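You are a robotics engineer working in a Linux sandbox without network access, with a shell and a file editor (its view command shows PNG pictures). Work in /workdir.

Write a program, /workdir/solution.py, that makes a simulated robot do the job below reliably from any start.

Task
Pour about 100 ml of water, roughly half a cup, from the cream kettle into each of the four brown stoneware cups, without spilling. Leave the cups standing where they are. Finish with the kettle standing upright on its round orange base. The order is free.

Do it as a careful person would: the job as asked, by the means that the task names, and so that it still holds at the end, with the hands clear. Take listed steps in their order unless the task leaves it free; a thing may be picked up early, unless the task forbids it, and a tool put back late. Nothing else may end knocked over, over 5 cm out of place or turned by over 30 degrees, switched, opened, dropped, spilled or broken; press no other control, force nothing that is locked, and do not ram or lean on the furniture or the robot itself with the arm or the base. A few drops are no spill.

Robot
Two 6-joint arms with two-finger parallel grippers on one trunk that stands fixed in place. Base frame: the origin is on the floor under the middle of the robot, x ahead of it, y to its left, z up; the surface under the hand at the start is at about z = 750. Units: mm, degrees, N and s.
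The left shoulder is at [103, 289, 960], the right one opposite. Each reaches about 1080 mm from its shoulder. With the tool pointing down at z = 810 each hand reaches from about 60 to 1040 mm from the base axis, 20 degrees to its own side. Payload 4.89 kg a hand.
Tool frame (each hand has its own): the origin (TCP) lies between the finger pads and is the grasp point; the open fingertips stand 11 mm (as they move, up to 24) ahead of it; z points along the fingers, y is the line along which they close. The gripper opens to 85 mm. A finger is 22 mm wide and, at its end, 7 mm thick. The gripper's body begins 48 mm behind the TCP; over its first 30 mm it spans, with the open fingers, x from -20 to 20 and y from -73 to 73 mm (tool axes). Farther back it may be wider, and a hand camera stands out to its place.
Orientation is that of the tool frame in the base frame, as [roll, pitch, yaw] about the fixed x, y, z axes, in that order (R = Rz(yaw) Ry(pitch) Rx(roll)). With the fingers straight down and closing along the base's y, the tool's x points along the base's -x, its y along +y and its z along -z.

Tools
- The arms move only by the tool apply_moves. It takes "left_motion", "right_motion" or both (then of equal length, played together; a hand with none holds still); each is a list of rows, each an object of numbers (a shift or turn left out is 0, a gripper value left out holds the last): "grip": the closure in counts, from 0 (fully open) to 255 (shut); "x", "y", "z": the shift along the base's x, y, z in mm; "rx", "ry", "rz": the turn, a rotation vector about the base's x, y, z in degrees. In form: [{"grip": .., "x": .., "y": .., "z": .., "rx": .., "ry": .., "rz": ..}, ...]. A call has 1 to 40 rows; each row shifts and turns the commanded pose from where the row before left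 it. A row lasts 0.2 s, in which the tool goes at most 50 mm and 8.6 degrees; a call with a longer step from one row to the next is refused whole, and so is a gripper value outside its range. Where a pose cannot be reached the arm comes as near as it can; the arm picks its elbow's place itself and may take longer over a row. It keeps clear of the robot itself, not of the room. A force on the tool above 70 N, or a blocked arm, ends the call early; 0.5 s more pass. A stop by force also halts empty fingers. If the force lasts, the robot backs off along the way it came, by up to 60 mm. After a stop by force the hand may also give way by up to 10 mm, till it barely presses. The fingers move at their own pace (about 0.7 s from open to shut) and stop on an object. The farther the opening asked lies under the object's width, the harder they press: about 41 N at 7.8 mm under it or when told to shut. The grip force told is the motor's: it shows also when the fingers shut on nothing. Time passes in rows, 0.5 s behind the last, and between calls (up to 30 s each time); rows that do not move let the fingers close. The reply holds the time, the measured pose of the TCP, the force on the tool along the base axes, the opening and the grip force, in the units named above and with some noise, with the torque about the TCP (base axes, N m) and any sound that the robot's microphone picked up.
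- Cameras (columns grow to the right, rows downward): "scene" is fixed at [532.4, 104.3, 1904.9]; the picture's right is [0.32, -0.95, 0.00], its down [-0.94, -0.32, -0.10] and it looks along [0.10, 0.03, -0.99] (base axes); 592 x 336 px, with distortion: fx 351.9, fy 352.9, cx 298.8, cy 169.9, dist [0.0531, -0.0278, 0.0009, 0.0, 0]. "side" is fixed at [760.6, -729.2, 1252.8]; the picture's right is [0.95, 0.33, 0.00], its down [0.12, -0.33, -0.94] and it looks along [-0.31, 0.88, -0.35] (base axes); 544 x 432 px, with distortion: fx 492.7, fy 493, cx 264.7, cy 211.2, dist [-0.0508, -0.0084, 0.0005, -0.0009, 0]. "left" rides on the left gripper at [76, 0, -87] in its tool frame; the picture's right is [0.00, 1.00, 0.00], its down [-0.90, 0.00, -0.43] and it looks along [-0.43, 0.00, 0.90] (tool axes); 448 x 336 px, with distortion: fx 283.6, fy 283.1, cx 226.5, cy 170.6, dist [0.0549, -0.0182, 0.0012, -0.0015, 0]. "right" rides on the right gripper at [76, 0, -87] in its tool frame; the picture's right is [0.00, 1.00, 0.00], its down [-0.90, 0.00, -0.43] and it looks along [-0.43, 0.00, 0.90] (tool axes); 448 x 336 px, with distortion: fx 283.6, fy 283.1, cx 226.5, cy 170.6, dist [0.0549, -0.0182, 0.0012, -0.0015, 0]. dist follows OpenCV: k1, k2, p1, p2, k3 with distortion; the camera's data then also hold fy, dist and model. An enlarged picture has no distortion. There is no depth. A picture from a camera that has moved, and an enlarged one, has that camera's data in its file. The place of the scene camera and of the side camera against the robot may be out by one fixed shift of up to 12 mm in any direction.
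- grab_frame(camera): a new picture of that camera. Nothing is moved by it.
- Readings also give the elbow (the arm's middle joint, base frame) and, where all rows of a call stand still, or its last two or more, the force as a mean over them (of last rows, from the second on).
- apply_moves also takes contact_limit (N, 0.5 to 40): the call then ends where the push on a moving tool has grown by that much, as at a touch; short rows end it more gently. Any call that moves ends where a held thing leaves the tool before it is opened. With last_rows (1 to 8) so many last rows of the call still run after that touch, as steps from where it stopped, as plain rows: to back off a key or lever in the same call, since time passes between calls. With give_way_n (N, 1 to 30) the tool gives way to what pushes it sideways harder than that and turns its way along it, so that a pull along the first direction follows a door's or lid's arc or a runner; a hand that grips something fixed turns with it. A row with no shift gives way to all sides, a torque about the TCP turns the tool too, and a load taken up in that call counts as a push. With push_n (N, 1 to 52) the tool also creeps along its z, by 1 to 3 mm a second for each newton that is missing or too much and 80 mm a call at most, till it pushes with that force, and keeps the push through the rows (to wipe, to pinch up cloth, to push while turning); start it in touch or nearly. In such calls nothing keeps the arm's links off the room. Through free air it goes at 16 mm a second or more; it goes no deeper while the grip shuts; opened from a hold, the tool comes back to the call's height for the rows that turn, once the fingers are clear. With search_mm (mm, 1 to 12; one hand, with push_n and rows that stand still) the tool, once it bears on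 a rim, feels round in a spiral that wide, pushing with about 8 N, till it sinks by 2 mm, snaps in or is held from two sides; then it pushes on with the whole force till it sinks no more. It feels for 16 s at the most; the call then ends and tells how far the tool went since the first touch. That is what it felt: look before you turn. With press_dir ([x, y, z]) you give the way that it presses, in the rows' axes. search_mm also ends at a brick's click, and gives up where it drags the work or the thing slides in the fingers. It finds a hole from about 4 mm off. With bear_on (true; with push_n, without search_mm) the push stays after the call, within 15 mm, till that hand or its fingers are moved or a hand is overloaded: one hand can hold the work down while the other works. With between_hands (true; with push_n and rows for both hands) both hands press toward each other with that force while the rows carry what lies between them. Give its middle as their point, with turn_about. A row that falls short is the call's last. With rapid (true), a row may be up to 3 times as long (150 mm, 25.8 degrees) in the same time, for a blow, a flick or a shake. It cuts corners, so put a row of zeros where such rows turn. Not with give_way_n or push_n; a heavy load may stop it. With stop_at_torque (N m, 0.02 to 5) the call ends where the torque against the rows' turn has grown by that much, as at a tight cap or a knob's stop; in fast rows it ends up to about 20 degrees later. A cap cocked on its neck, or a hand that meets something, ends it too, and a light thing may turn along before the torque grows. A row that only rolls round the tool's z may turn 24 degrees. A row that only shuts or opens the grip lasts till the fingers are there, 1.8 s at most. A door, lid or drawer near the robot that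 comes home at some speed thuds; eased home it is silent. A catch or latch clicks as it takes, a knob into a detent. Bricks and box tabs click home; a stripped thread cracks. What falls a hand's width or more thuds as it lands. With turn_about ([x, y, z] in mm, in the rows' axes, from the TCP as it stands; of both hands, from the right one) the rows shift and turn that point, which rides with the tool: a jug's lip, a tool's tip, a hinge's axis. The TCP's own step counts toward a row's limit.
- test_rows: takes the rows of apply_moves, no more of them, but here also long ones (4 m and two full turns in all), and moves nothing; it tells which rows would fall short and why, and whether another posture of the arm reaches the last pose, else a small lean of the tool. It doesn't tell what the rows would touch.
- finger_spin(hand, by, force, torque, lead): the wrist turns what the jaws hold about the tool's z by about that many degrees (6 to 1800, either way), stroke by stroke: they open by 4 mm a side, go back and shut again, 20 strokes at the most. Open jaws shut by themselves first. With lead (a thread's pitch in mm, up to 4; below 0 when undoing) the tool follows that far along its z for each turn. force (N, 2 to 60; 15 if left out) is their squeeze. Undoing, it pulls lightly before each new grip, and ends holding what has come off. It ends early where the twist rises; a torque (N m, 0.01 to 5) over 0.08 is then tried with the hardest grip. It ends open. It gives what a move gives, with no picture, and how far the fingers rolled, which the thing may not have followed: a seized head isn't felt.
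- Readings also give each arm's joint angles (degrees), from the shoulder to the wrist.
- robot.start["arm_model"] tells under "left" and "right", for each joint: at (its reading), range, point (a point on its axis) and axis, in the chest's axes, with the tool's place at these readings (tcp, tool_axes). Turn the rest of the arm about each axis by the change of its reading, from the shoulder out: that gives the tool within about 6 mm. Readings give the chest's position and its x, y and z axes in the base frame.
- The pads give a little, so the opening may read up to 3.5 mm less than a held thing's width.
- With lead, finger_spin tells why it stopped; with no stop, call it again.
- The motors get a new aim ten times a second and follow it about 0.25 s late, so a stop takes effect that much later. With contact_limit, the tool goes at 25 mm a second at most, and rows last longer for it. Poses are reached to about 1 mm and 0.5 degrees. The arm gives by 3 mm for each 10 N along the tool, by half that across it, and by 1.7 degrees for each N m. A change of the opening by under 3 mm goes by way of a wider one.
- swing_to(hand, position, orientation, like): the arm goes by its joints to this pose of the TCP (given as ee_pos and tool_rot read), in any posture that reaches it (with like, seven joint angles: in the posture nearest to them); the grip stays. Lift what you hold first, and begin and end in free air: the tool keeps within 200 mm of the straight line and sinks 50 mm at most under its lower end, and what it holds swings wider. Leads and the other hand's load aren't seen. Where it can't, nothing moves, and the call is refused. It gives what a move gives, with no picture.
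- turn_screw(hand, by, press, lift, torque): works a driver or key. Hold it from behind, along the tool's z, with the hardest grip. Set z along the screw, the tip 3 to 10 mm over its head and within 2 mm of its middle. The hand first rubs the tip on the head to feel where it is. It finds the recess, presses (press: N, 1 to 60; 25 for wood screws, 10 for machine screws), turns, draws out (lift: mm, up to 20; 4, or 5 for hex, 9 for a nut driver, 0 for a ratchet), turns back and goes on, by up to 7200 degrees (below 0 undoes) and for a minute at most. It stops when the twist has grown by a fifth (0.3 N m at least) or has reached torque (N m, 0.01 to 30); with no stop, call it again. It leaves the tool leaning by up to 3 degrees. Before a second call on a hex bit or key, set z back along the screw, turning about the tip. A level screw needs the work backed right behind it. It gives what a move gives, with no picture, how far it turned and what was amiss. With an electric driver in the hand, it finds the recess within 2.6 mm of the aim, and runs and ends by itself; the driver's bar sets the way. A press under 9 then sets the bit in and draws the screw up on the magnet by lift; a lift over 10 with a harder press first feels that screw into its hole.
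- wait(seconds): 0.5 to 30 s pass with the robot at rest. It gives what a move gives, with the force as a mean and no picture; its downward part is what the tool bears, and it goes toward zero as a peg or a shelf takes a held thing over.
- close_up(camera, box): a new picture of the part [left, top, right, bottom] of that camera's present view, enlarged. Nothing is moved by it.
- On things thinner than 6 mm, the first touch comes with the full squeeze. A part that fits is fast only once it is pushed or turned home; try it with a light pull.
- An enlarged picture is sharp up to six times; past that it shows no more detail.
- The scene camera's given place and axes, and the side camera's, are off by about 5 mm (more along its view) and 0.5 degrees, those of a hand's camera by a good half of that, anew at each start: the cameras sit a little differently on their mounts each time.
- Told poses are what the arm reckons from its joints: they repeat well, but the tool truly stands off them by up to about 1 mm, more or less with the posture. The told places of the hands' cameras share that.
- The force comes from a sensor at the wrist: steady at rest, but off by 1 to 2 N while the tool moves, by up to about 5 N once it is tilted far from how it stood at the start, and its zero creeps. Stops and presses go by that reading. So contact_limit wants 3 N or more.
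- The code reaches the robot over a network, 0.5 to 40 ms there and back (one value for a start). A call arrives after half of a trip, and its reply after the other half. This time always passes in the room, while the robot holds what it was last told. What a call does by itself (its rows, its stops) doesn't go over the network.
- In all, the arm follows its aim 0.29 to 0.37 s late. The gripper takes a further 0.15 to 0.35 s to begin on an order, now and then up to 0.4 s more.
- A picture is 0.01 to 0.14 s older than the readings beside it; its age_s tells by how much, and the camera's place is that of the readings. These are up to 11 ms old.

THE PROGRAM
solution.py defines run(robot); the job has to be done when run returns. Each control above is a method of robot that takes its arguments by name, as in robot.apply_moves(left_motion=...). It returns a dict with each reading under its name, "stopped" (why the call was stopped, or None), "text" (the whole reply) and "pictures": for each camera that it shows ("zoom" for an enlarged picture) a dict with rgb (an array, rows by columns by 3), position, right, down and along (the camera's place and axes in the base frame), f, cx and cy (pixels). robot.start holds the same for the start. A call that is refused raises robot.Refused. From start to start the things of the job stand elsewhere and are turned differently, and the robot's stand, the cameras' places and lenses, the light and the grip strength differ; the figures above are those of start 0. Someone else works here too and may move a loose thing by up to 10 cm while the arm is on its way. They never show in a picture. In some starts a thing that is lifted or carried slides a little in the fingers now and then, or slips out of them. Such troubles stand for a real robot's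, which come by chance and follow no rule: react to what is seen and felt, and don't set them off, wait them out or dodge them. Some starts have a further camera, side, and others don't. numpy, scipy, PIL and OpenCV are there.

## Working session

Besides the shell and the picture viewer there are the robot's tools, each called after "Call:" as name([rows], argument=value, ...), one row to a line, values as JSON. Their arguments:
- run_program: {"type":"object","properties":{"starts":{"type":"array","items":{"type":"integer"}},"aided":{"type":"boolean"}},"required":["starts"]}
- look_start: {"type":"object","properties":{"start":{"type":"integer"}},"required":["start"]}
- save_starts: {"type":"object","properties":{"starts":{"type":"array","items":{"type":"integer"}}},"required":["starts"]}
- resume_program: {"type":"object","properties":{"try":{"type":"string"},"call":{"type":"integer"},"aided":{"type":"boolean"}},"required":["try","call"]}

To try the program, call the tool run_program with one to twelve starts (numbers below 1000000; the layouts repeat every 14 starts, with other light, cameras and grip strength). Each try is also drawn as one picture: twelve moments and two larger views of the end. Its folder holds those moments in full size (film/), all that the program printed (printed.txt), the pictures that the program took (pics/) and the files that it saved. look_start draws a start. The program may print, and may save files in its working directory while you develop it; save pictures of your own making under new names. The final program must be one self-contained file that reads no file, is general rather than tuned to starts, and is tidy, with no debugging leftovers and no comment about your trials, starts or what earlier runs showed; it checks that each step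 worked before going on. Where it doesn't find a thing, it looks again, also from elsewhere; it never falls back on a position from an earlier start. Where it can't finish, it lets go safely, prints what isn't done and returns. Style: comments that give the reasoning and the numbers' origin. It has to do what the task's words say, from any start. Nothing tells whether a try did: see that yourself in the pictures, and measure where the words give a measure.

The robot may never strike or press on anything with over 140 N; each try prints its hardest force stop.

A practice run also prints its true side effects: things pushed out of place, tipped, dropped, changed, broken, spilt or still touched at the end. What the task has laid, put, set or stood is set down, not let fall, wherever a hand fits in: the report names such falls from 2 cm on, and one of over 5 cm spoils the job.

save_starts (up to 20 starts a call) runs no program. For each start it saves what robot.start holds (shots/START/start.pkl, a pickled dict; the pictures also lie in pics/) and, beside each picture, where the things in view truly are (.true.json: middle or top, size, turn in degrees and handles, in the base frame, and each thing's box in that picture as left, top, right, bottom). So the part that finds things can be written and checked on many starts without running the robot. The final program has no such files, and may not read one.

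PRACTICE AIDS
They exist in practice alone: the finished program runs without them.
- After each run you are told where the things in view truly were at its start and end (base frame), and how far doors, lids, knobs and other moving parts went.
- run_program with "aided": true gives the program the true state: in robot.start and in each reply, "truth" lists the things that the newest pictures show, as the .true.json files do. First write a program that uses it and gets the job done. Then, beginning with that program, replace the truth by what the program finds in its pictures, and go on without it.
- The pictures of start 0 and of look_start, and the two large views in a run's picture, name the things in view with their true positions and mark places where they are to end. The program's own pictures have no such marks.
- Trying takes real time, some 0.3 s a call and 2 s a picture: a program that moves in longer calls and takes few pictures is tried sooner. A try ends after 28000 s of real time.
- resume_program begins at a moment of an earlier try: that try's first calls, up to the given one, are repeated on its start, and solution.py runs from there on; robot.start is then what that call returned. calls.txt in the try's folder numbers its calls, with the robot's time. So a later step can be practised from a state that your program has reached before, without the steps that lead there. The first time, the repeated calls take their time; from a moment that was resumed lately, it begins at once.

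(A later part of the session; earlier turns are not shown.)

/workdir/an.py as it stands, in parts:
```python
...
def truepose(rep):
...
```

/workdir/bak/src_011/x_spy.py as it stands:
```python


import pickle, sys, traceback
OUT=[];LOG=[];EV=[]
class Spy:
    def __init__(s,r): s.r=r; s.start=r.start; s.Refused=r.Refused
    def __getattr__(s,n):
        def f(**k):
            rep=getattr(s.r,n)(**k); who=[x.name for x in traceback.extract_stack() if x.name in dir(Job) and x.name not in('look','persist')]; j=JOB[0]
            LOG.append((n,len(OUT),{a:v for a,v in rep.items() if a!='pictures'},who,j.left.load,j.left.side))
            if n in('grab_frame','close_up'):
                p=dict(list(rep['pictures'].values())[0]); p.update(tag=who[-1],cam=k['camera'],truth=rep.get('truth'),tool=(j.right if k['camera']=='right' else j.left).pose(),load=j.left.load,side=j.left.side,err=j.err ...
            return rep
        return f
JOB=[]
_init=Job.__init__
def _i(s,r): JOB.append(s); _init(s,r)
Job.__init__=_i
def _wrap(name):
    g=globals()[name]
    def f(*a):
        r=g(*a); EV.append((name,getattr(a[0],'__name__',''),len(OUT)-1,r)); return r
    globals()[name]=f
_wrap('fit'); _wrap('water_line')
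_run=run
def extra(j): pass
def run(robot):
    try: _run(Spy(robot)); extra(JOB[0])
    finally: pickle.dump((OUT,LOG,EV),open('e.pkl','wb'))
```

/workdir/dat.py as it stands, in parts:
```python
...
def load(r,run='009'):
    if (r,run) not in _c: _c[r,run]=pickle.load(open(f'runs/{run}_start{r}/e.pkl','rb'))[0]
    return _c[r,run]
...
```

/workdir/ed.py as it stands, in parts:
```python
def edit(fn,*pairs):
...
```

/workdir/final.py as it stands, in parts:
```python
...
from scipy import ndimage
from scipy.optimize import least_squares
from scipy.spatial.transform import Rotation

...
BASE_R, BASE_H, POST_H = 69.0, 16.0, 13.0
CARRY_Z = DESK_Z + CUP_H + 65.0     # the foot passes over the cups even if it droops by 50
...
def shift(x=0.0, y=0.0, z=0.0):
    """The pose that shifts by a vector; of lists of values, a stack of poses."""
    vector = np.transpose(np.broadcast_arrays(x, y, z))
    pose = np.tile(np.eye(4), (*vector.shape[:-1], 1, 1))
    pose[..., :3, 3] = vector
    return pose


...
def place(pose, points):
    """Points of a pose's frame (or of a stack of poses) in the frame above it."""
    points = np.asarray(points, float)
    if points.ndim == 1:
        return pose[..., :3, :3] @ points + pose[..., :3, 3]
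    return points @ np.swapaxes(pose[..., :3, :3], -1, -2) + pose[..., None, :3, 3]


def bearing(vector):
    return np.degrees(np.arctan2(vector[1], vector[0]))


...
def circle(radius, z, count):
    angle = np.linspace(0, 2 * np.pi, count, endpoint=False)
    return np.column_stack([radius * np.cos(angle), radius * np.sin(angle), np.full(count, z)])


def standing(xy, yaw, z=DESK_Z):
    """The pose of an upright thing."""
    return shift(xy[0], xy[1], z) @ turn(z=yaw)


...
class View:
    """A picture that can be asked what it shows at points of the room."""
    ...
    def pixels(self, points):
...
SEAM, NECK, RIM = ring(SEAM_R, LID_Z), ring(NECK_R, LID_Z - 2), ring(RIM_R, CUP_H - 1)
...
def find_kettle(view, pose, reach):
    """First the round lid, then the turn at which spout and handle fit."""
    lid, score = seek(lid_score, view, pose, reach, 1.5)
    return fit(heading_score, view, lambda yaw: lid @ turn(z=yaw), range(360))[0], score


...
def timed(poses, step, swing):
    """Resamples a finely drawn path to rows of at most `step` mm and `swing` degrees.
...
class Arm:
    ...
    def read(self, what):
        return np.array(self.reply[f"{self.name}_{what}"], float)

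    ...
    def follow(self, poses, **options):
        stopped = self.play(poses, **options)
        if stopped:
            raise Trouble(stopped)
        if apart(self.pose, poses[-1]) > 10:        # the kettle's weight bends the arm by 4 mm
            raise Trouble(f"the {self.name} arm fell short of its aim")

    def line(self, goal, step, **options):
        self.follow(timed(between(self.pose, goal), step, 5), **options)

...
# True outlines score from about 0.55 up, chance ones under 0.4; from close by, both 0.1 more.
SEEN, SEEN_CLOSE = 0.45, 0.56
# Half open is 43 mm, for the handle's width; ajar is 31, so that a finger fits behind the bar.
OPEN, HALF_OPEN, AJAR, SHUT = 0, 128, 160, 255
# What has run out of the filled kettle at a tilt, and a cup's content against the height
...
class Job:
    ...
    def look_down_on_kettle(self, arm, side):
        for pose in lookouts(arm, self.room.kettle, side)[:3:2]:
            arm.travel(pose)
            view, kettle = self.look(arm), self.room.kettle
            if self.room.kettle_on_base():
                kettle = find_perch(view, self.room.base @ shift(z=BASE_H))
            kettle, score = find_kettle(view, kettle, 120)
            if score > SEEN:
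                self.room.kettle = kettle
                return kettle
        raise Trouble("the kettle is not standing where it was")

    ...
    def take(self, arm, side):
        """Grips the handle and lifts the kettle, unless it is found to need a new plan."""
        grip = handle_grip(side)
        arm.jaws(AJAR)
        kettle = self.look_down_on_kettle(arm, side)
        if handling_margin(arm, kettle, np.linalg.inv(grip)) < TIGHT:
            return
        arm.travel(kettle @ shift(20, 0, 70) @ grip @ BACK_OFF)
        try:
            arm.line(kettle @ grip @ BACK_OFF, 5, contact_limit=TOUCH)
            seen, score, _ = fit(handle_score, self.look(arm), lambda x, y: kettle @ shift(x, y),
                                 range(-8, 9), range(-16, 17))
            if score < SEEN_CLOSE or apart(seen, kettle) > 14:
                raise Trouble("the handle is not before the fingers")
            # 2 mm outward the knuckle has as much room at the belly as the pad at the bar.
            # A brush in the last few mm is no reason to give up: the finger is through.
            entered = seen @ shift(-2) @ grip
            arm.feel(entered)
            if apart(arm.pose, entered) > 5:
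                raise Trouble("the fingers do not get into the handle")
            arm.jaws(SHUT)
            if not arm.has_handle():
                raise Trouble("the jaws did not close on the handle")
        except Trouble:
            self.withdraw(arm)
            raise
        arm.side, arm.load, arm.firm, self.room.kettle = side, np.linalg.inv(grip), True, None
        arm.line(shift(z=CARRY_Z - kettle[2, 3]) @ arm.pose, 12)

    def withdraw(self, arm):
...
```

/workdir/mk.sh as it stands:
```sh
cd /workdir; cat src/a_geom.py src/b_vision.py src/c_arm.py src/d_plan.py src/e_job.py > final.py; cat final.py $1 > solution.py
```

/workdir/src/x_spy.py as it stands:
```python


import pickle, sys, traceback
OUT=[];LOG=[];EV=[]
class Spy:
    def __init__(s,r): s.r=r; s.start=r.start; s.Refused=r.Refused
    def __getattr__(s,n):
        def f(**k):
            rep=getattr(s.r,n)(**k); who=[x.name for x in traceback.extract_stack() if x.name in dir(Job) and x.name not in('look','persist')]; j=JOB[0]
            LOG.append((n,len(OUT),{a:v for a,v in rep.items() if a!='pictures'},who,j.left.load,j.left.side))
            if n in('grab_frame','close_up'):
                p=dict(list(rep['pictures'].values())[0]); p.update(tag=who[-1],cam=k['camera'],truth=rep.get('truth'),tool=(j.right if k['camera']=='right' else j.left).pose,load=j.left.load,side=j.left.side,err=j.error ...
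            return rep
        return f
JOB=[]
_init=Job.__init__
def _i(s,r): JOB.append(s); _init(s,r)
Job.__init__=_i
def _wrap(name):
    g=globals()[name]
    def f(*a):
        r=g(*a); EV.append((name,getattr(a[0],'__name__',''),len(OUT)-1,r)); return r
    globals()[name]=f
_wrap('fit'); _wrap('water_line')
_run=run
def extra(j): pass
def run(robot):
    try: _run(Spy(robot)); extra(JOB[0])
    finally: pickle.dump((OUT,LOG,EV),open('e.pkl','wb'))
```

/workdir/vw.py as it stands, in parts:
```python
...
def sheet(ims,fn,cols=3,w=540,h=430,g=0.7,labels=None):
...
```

```bash
cd /workdir && cat ed.py st.py; python - <<'EOF'
import pickle,glob,numpy as np
for run in ('011','012','015','016'):
  for d in sorted(glob.glob(f'runs/{run}_start*')):
    try: OUT,LOG,EV=pickle.load(open(d+'/e.pkl','rb'))
    except Exception as e: print(d,e); continue
    print(d[5:],[('%.2f'%e[3][1])+('B' if e[3][0][2,3]>760 else '') for e in EV if e[1]=='lid_score'])
EOF
```

```text
def edit(fn,*pairs):
    s=open(fn).read()
    for a,b in pairs:
        if isinstance(a,tuple):
            i=s.index(a[0]); j=s.index(a[1],i) if a[1] else len(s); s=s[:i]+b+s[j:]
        else:
            assert a in s,a; s=s.replace(a,b)
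    open(fn,'w').write(s)
import pickle,glob,sys; from final import *
from an import truepose,toolpose
np.set_printoptions(precision=2,suppress=True,linewidth=200)
S={}
for f in sorted(sum([glob.glob(f'runs/{r}_start*/e.pkl') for r in sys.argv[1:]],[])):
    OUT,LOG,EV=pickle.load(open(f,'rb')); W=[];H=[]
    for e in EV:
        p=OUT[e[2]]; S.setdefault((e[1] or 'water',p['tag'],p['cam']=='scene'),[]).append((round(float(e[3][1]),2),f[14:-6],e[2]))
        if e[0]=='water_line': W.append('%.0f'%(3.55*(e[3][0]-12)) if e[3][1]>.35 else '|')
    for i,(n,k,rep,who,load_,side) in enumerate(LOG):
        if who and who[-1]=='touch_down' and rep.get('stopped'):
            e=[e for e in EV if e[2]==k-1][0]; p=OUT[k-1]; L=np.linalg.inv(p['tool'])@e[3][0]; z=(toolpose(rep,p['cam'])@L)[2,3]
            H.append(('B%.0f'%(z-766)) if 'put_aside' not in who else '%.0f'%(z-750))
    print(f[5:-6],'t %.0f'%[l[2]['time_s'] for l in LOG if 'time_s' in l[2]][-1],*W,' touch',*H,' max slide/lean',np.max([e[3][2][1:] for e in EV if e[1]=='handle_score' and len(e[3][2])==4] or [[0]],0))
for k,v in S.items():
    v=sorted(v)
    if k[0]=='water': print(k,[x for x in v if x[0]<.35][-3:],[x for x in v if x[0]>=.35][:4])
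    elif k[1]!='calibrate' or k[0]!='cup_score': print(k,len(v),v[:4])
011_start28 ['0.92', '0.69', '0.84', '0.40B', '0.40B', '0.43', '0.10', '0.42', '0.13', '0.42', '0.11', '0.43', '0.15', '0.43', '0.11', '0.41', '0.18', '0.44', '0.13', '0.43', '0.12', '0.43', '0.10', '0.43', '0.13', '0.41', '0.18', '0.42', '0.16']
011_start29 ['0.92', '0.88', '0.86', '0.87', '0.70B']
011_start30 ['0.92', '0.85', '0.81B']
011_start31 ['0.93', '0.75', '0.93', '0.76B']
011_start32 ['0.95', '0.76', '0.78B']
011_start33 ['0.70', '0.82', '0.80B']
011_start34 ['0.94', '0.74', '0.85', '0.84', '0.86', '0.87', '0.82B']
011_start35 ['0.95', '0.90', '0.91', '0.88', '0.83B']
011_start36 ['0.81', '0.89', '0.79', '0.94', '0.82', '0.83B']
011_start37 ['0.80', '0.61', '0.84B']
011_start38 ['0.93', '0.70', '0.94', '0.75', '0.93', '0.77', '0.94', '0.76', '0.93', '0.72', '0.93', '0.72', '0.92', '0.78', '0.92', '0.76', '0.93', '0.81', '0.92', '0.72', '0.92', '0.69', '0.93', '0.74', '0.93', '0.74', '0.93', '0.74', '0.92', '0.73', '0.92', '0.75', '0.92', '0.73', '0.92', '0.70', '0.93', '0.75', '0.94', '0.73', '0.94', '0.73', '0.93', '0.75', '0.92', '0.71', '0.93', '0.72', '0.93', '0.71', '0.92', '0.77', '0.93', '0.75', '0.94', '0.73', '0.93', '0.76', '0.94', '0.75', '0.93', '0.74', '0.92', '0.78', '0.92', '0.74', '0.93', '0.77', '0.93', '0.72', '0.93', '0.74']
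011_start40 ['0.93', '0.91', '0.84', '0.76', '0.90', '0.74B']
012_start28 ['0.92', '0.68', '0.92', '0.41B', '0.41B', '0.40', '0.09', '0.39', '0.13', '0.40', '0.11', '0.41', '0.12', '0.41', '0.16', '0.40', '0.17', '0.41', '0.12', '0.40', '0.13', '0.39', '0.17', '0.42', '0.10', '0.41', '0.09', '0.41', '0.14']
012_start29 ['0.92', '0.86', '0.89', '0.90', '0.91', '0.89', '0.65', '0.44B', '0.27B', '0.37', '0.16', '0.40', '0.09', '0.39', '0.09', '0.38', '0.25', '0.38', '0.18', '0.38', '0.10', '0.37', '0.09', '0.41', '0.27', '0.36', '0.15', '0.38', '0.10', '0.40', '0.12', '0.39', '0.30']
012_start31 ['0.93', '0.80', '0.70', '0.77B']
012_start34 ['0.94', '0.79', '0.90', '0.79B']
012_start35 ['0.95', '0.84', '0.87', '0.76', '0.95', '0.86', '0.81B']
012_start36 ['0.83', '0.89', '0.69', '0.80', '0.75B']
015_start26 ['0.90', '0.92', '0.89', '0.78B', '0.77B']
015_start28 ['0.92', '0.70', '0.74B', '0.78B']
015_start29 ['0.92', '0.92', '0.93', '0.91', '0.86B', '0.88B']
015_start31 ['0.93', '0.79', '0.62B', '0.84B']
015_start34 ['0.94', '0.72', '0.80', '0.82', '0.82', '0.81', '0.46B', '0.74B']
015_start35 ['0.95', '0.90', '0.90', '0.80', '0.94', '0.83B', '0.84B']
015_start36 ['0.81', '0.89', '0.85', '0.73B', '0.80B']
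015_start38 ['0.93', '0.77', '0.79', '0.82', '0.60B', '0.79B']
016_start19 ['0.94', '0.89', '0.92', '0.80', '0.89', '0.68B', '0.77B', '0.75B', '0.81B', '0.84B', '0.87B']
016_start24 ['0.93', '0.93', '0.73', '0.70', '0.69B', '0.75B', '0.73B', '0.75B', '0.67B', '0.73B']
016_start28 ['0.92', '0.67', '0.87', '0.92', '0.71B', '0.76B']
016_start38 ['0.93', '0.81', '0.76', '0.88', '0.38B', '0.44B', '0.38B', '0.40B', '0.36B', '0.46B', '0.18', '0.15', '0.11', '0.10', '0.09', '0.10', '0.11', '0.11']
```

```bash
cd /workdir && cat an.py | head -40; cat dat.py | head -40; python - <<'EOF'
import pickle; from final import *; from an import truepose; from dat import sheet
OUT,LOG,EV=pickle.load(open('runs/016_start38/e.pkl','rb'))
np.set_printoptions(precision=1,suppress=True,linewidth=200)
ims=[]
for e in EV:
    if e[1]=='lid_score' and e[3][0][2,3]>760:
        p=OUT[e[2]]; v=View(p,p['tool'][:3,:3]@p['err']); K=e[3][0]; print(e[2],e[3][1],K[:3,3],np.degrees(K[:2,2]),e[3][2])
        im=cv2.resize(p['rgb'],None,fx=2,fy=2)
        for q in v.pixels(place(K,SEAM[:,0])): cv2.circle(im,tuple(int(x) for x in q*2+.5),1,(255,0,0),-1)
        ims.append(im)
K=truepose(LOG[100][2])[0]; print(K[:3,3],np.degrees(K[:2,2]))
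sheet(ims[-2:],'/tmp/a.png',cols=2,w=896,h=672,g=.65,labels=[0,1])
EOF
```

```text
from t1 import *
import pickle
def truepose(rep):
    T={t['name']:t for t in rep['truth']}
    if 'electric kettle' not in T: return None
    pts=[];dirs=[];k=T['electric kettle']
    pts+=[((-15.7,0,73.6),k['centre']),((-94.3,0,88),k['handles'][0])]
    if 'kettle lid' in T: l=T['kettle lid']; pts+=[((0,0,146),l['centre']),((-60.5,0,148),l['pivot'])]; dirs+=[((0,-1,0),l['axis'])]
    if 'kettle lid button' in T: l=T['kettle lid button']; pts+=[((-72,0,148),l['centre'])]; dirs+=[((0,0,-1),l['axis'])]
    if 'kettle switch' in T: l=T['kettle switch']; pts+=[((-78,0,15),l['centre']),((-54,0,15),l['pivot']),((-89,0,19),l['handles'][0])]; dirs+=[((0,-1,0),l['axis'])]
    K0=standing(k['centre'],k['yaw']+180,k['centre'][2]-73)
    f=lambda x:shift(*x[:3])@K0@turn(*x[3:])
    def res(x):
        K=f(x); return np.concatenate([place(K,a)-b for a,b in pts]+[100*(K[:3,:3]@a-b) for a,b in dirs]+[[1.5*(np.degrees(np.arccos(min(1,K[2,2])))-k['tilt'])]])
    return f(least_squares(res,[0,0,0,0.1,k['tilt'],0]).x),len(pts)
def toolpose(rep,h='left'):
    P=shift(*rep[h+'_ee_pos']); P[:3,:3]=Rotation.from_euler('xyz',rep[h+'_tool_rot'],degrees=True).as_matrix(); return P
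if __name__=='__main__':
  for r,s in ((1,1),(3,-1)):
    for p in pickle.load(open(f'runs/007_start{r}/e.pkl','rb')):
        if p['tag'][:2] in('c_','b_','gr','li') and p['tag'] not in('c_0','b_lookz') or 'pour' in p['tag']:
            t=truepose(p['rep'])
            if t is None: continue
            D=np.linalg.inv(toolpose(p['rep'])@np.linalg.inv(handle_grip(s)))@t[0]
            print(r,p['tag'],p['rep']['time_s'],t[1],(place(D,(-94,0,106))-(-94,0,106)).round(1),turn_of(D).round(1),p['rep']['left_grip_width'])
from an import *
from vw import *
ST=[14,15,16,17,18,19,20,21,22,23,25,27]
_c={}
def load(r,run='009'):
    if (r,run) not in _c: _c[r,run]=pickle.load(open(f'runs/{run}_start{r}/e.pkl','rb'))[0]
    return _c[r,run]
def pics(r,tag,run='009'): return [p for p in load(r,run) if p['tag']==tag]
def th(p,n): return [t for t in p['truth'] if t['name']==n]
np.set_printoptions(suppress=True,linewidth=200)
exec(open('src/b_vision.py').read())
23 0.38207054 [808.9 512.1 775.6] [-0.8  9.5] [-1.   9.5]
23 0.44019026 [808.9 512.1 775.6] [-0.8  9.5] [ 0.   0.  -3.5]
32 0.37738752 [808.9 512.1 775.6] [-0.8  9.5] [-1.   9.5]
32 0.39887363 [808.9 512.1 775.6] [-0.8  9.5] [0.  0.  3.5]
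41 0.36320257 [808.9 512.1 775.6] [-0.8  9.5] [-1.   9.5]
41 0.45951748 [808.6 512.3 775.6] [-0.8  9.5] [-0.2  0.2 -3. ]
[811.2 517.2 774.1] [-0.6  8.1]
```

View /tmp/a.png

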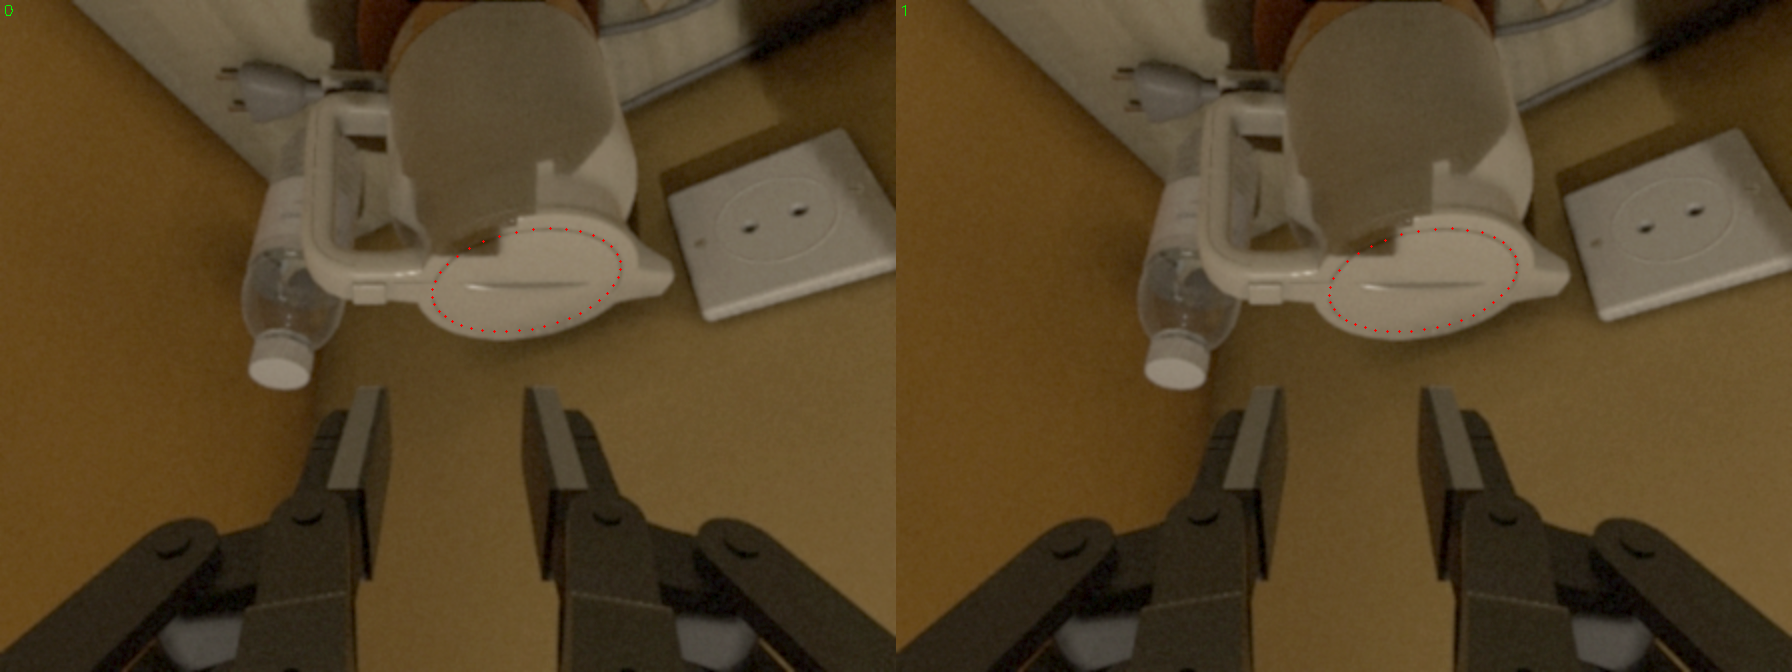

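```bash
cd /workdir && cp -r src bak/src_016 && python - <<'EOF'
from ed import edit
edit('src/e_job.py',
("""        arm.line(shift(z=CARRY_Z - kettle[2, 3]) @ arm.pose, 12)
""","""        # Straight up; a kettle that rode on the base's post is levelled as it comes off that.
        lifted = [standing(seen[:2, 3], bearing(seen[:, 0]), z) @ np.linalg.inv(seen) @ arm.pose
                  for z in (seen[2, 3] + 2 * POST_H, CARRY_Z)]
        arm.follow(timed(np.array([arm.pose, *lifted]), 12, 3))
"""),
("""            kettle, score = find_kettle(view, kettle, 120)
            if score > SEEN:
""","""            kettle, score = find_kettle(view, kettle, 120)
            if score > SEEN_ASLANT:
"""),
("""SEEN, SEEN_CLOSE = 0.45, 0.56
""","""SEEN, SEEN_CLOSE = 0.45, 0.56
SEEN_ASLANT = 0.35                  # the lid's fine seam fades in a flat view, and so do chance rings
"""))
edit('src/a_geom.py',("from scipy.optimize import least_squares\n",""))
EOF
grep -n least_squares *.py | grep import; sed -i '1i from scipy.optimize import least_squares' an.py; sh mk.sh; python -m pyflakes final.py 2>&1 | head; awk 'length>110' final.py | wc -l; awk '{ if (length>m) m=length } END {print m}' final.py; wc -l final.py
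python - <<'EOF'
import re
s=open('/workdir/final.py').read()
names=set(re.findall(r'\b[A-Z][A-Z_]{2,}\b',s))|set(re.findall(r'def (\w+)',s))
print([n for n in names if len(re.findall(r'\b'+n+r'\b',s))<2])
EOF
time python mock.py 2>&1 | tail -20
```

```text
final.py:16:from scipy.optimize import least_squares
solution.py:16:from scipy.optimize import least_squares
python3.13: No module named pyflakes
0
109
1138 final.py
['BORDER_TRANSPARENT', 'INTER_LINEAR']
0 None K [ 550. -191.] 10 sim 187 pics 44 cpu 1 l [101. 102.  96.  93.] spill 0 []
1 None K [ 516. -106.] -77 sim 187 pics 42 cpu 1 l [ 93. 102. 101.  96.] spill 0 []
2 None K [ 644. -113.] 1 sim 190 pics 45 cpu 1 l [102. 101.  93.  96.] spill 0 []
3 None K [574.  16.] -23 sim 224 pics 47 cpu 2 ll [101. 102.  93.  96.] spill 0 []
4 None K [488. -44.] 33 sim 185 pics 43 cpu 1 l [101. 102.  96.  93.] spill 0 []
5 None K [719. -98.] 44 sim 185 pics 42 cpu 1 l [101. 102.  96.  93.] spill 0 []
6 None K [641. -28.] 13 sim 189 pics 44 cpu 1 l [102. 101.  93.  96.] spill 0 []
7 None K [573. -74.] 170 sim 188 pics 44 cpu 1 l [102.  93. 101.  96.] spill 0 []
8 None K [692. -96.] 147 sim 186 pics 43 cpu 1 l [101. 102.  96.  93.] spill 0 []
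9 None K [ 738. -140.] 156 sim 221 pics 46 cpu 2 ll [101. 102.  96.  93.] spill 0 []
10 None K [ 875. -169.] 32 sim 188 pics 43 cpu 1 l [102. 101.  93.  96.] spill 0 []
11 None K [ 533. -218.] -2 sim 222 pics 43 cpu 2 ll [101. 102.  96.  93.] spill 0 []
12 None K [ 877. -117.] 146 sim 228 pics 46 cpu 2 rl [102. 101.  93.  96.] spill 0 []
13 None K [771. -16.] -177 sim 222 pics 48 cpu 2 ll [102. 101.  96.  93.] spill 0 []
real	0m20.099s
user	0m20.145s
sys	0m0.132s
```

```bash
cd /workdir && sh mk.sh src/x_spy.py
```

```text
(no output)
```

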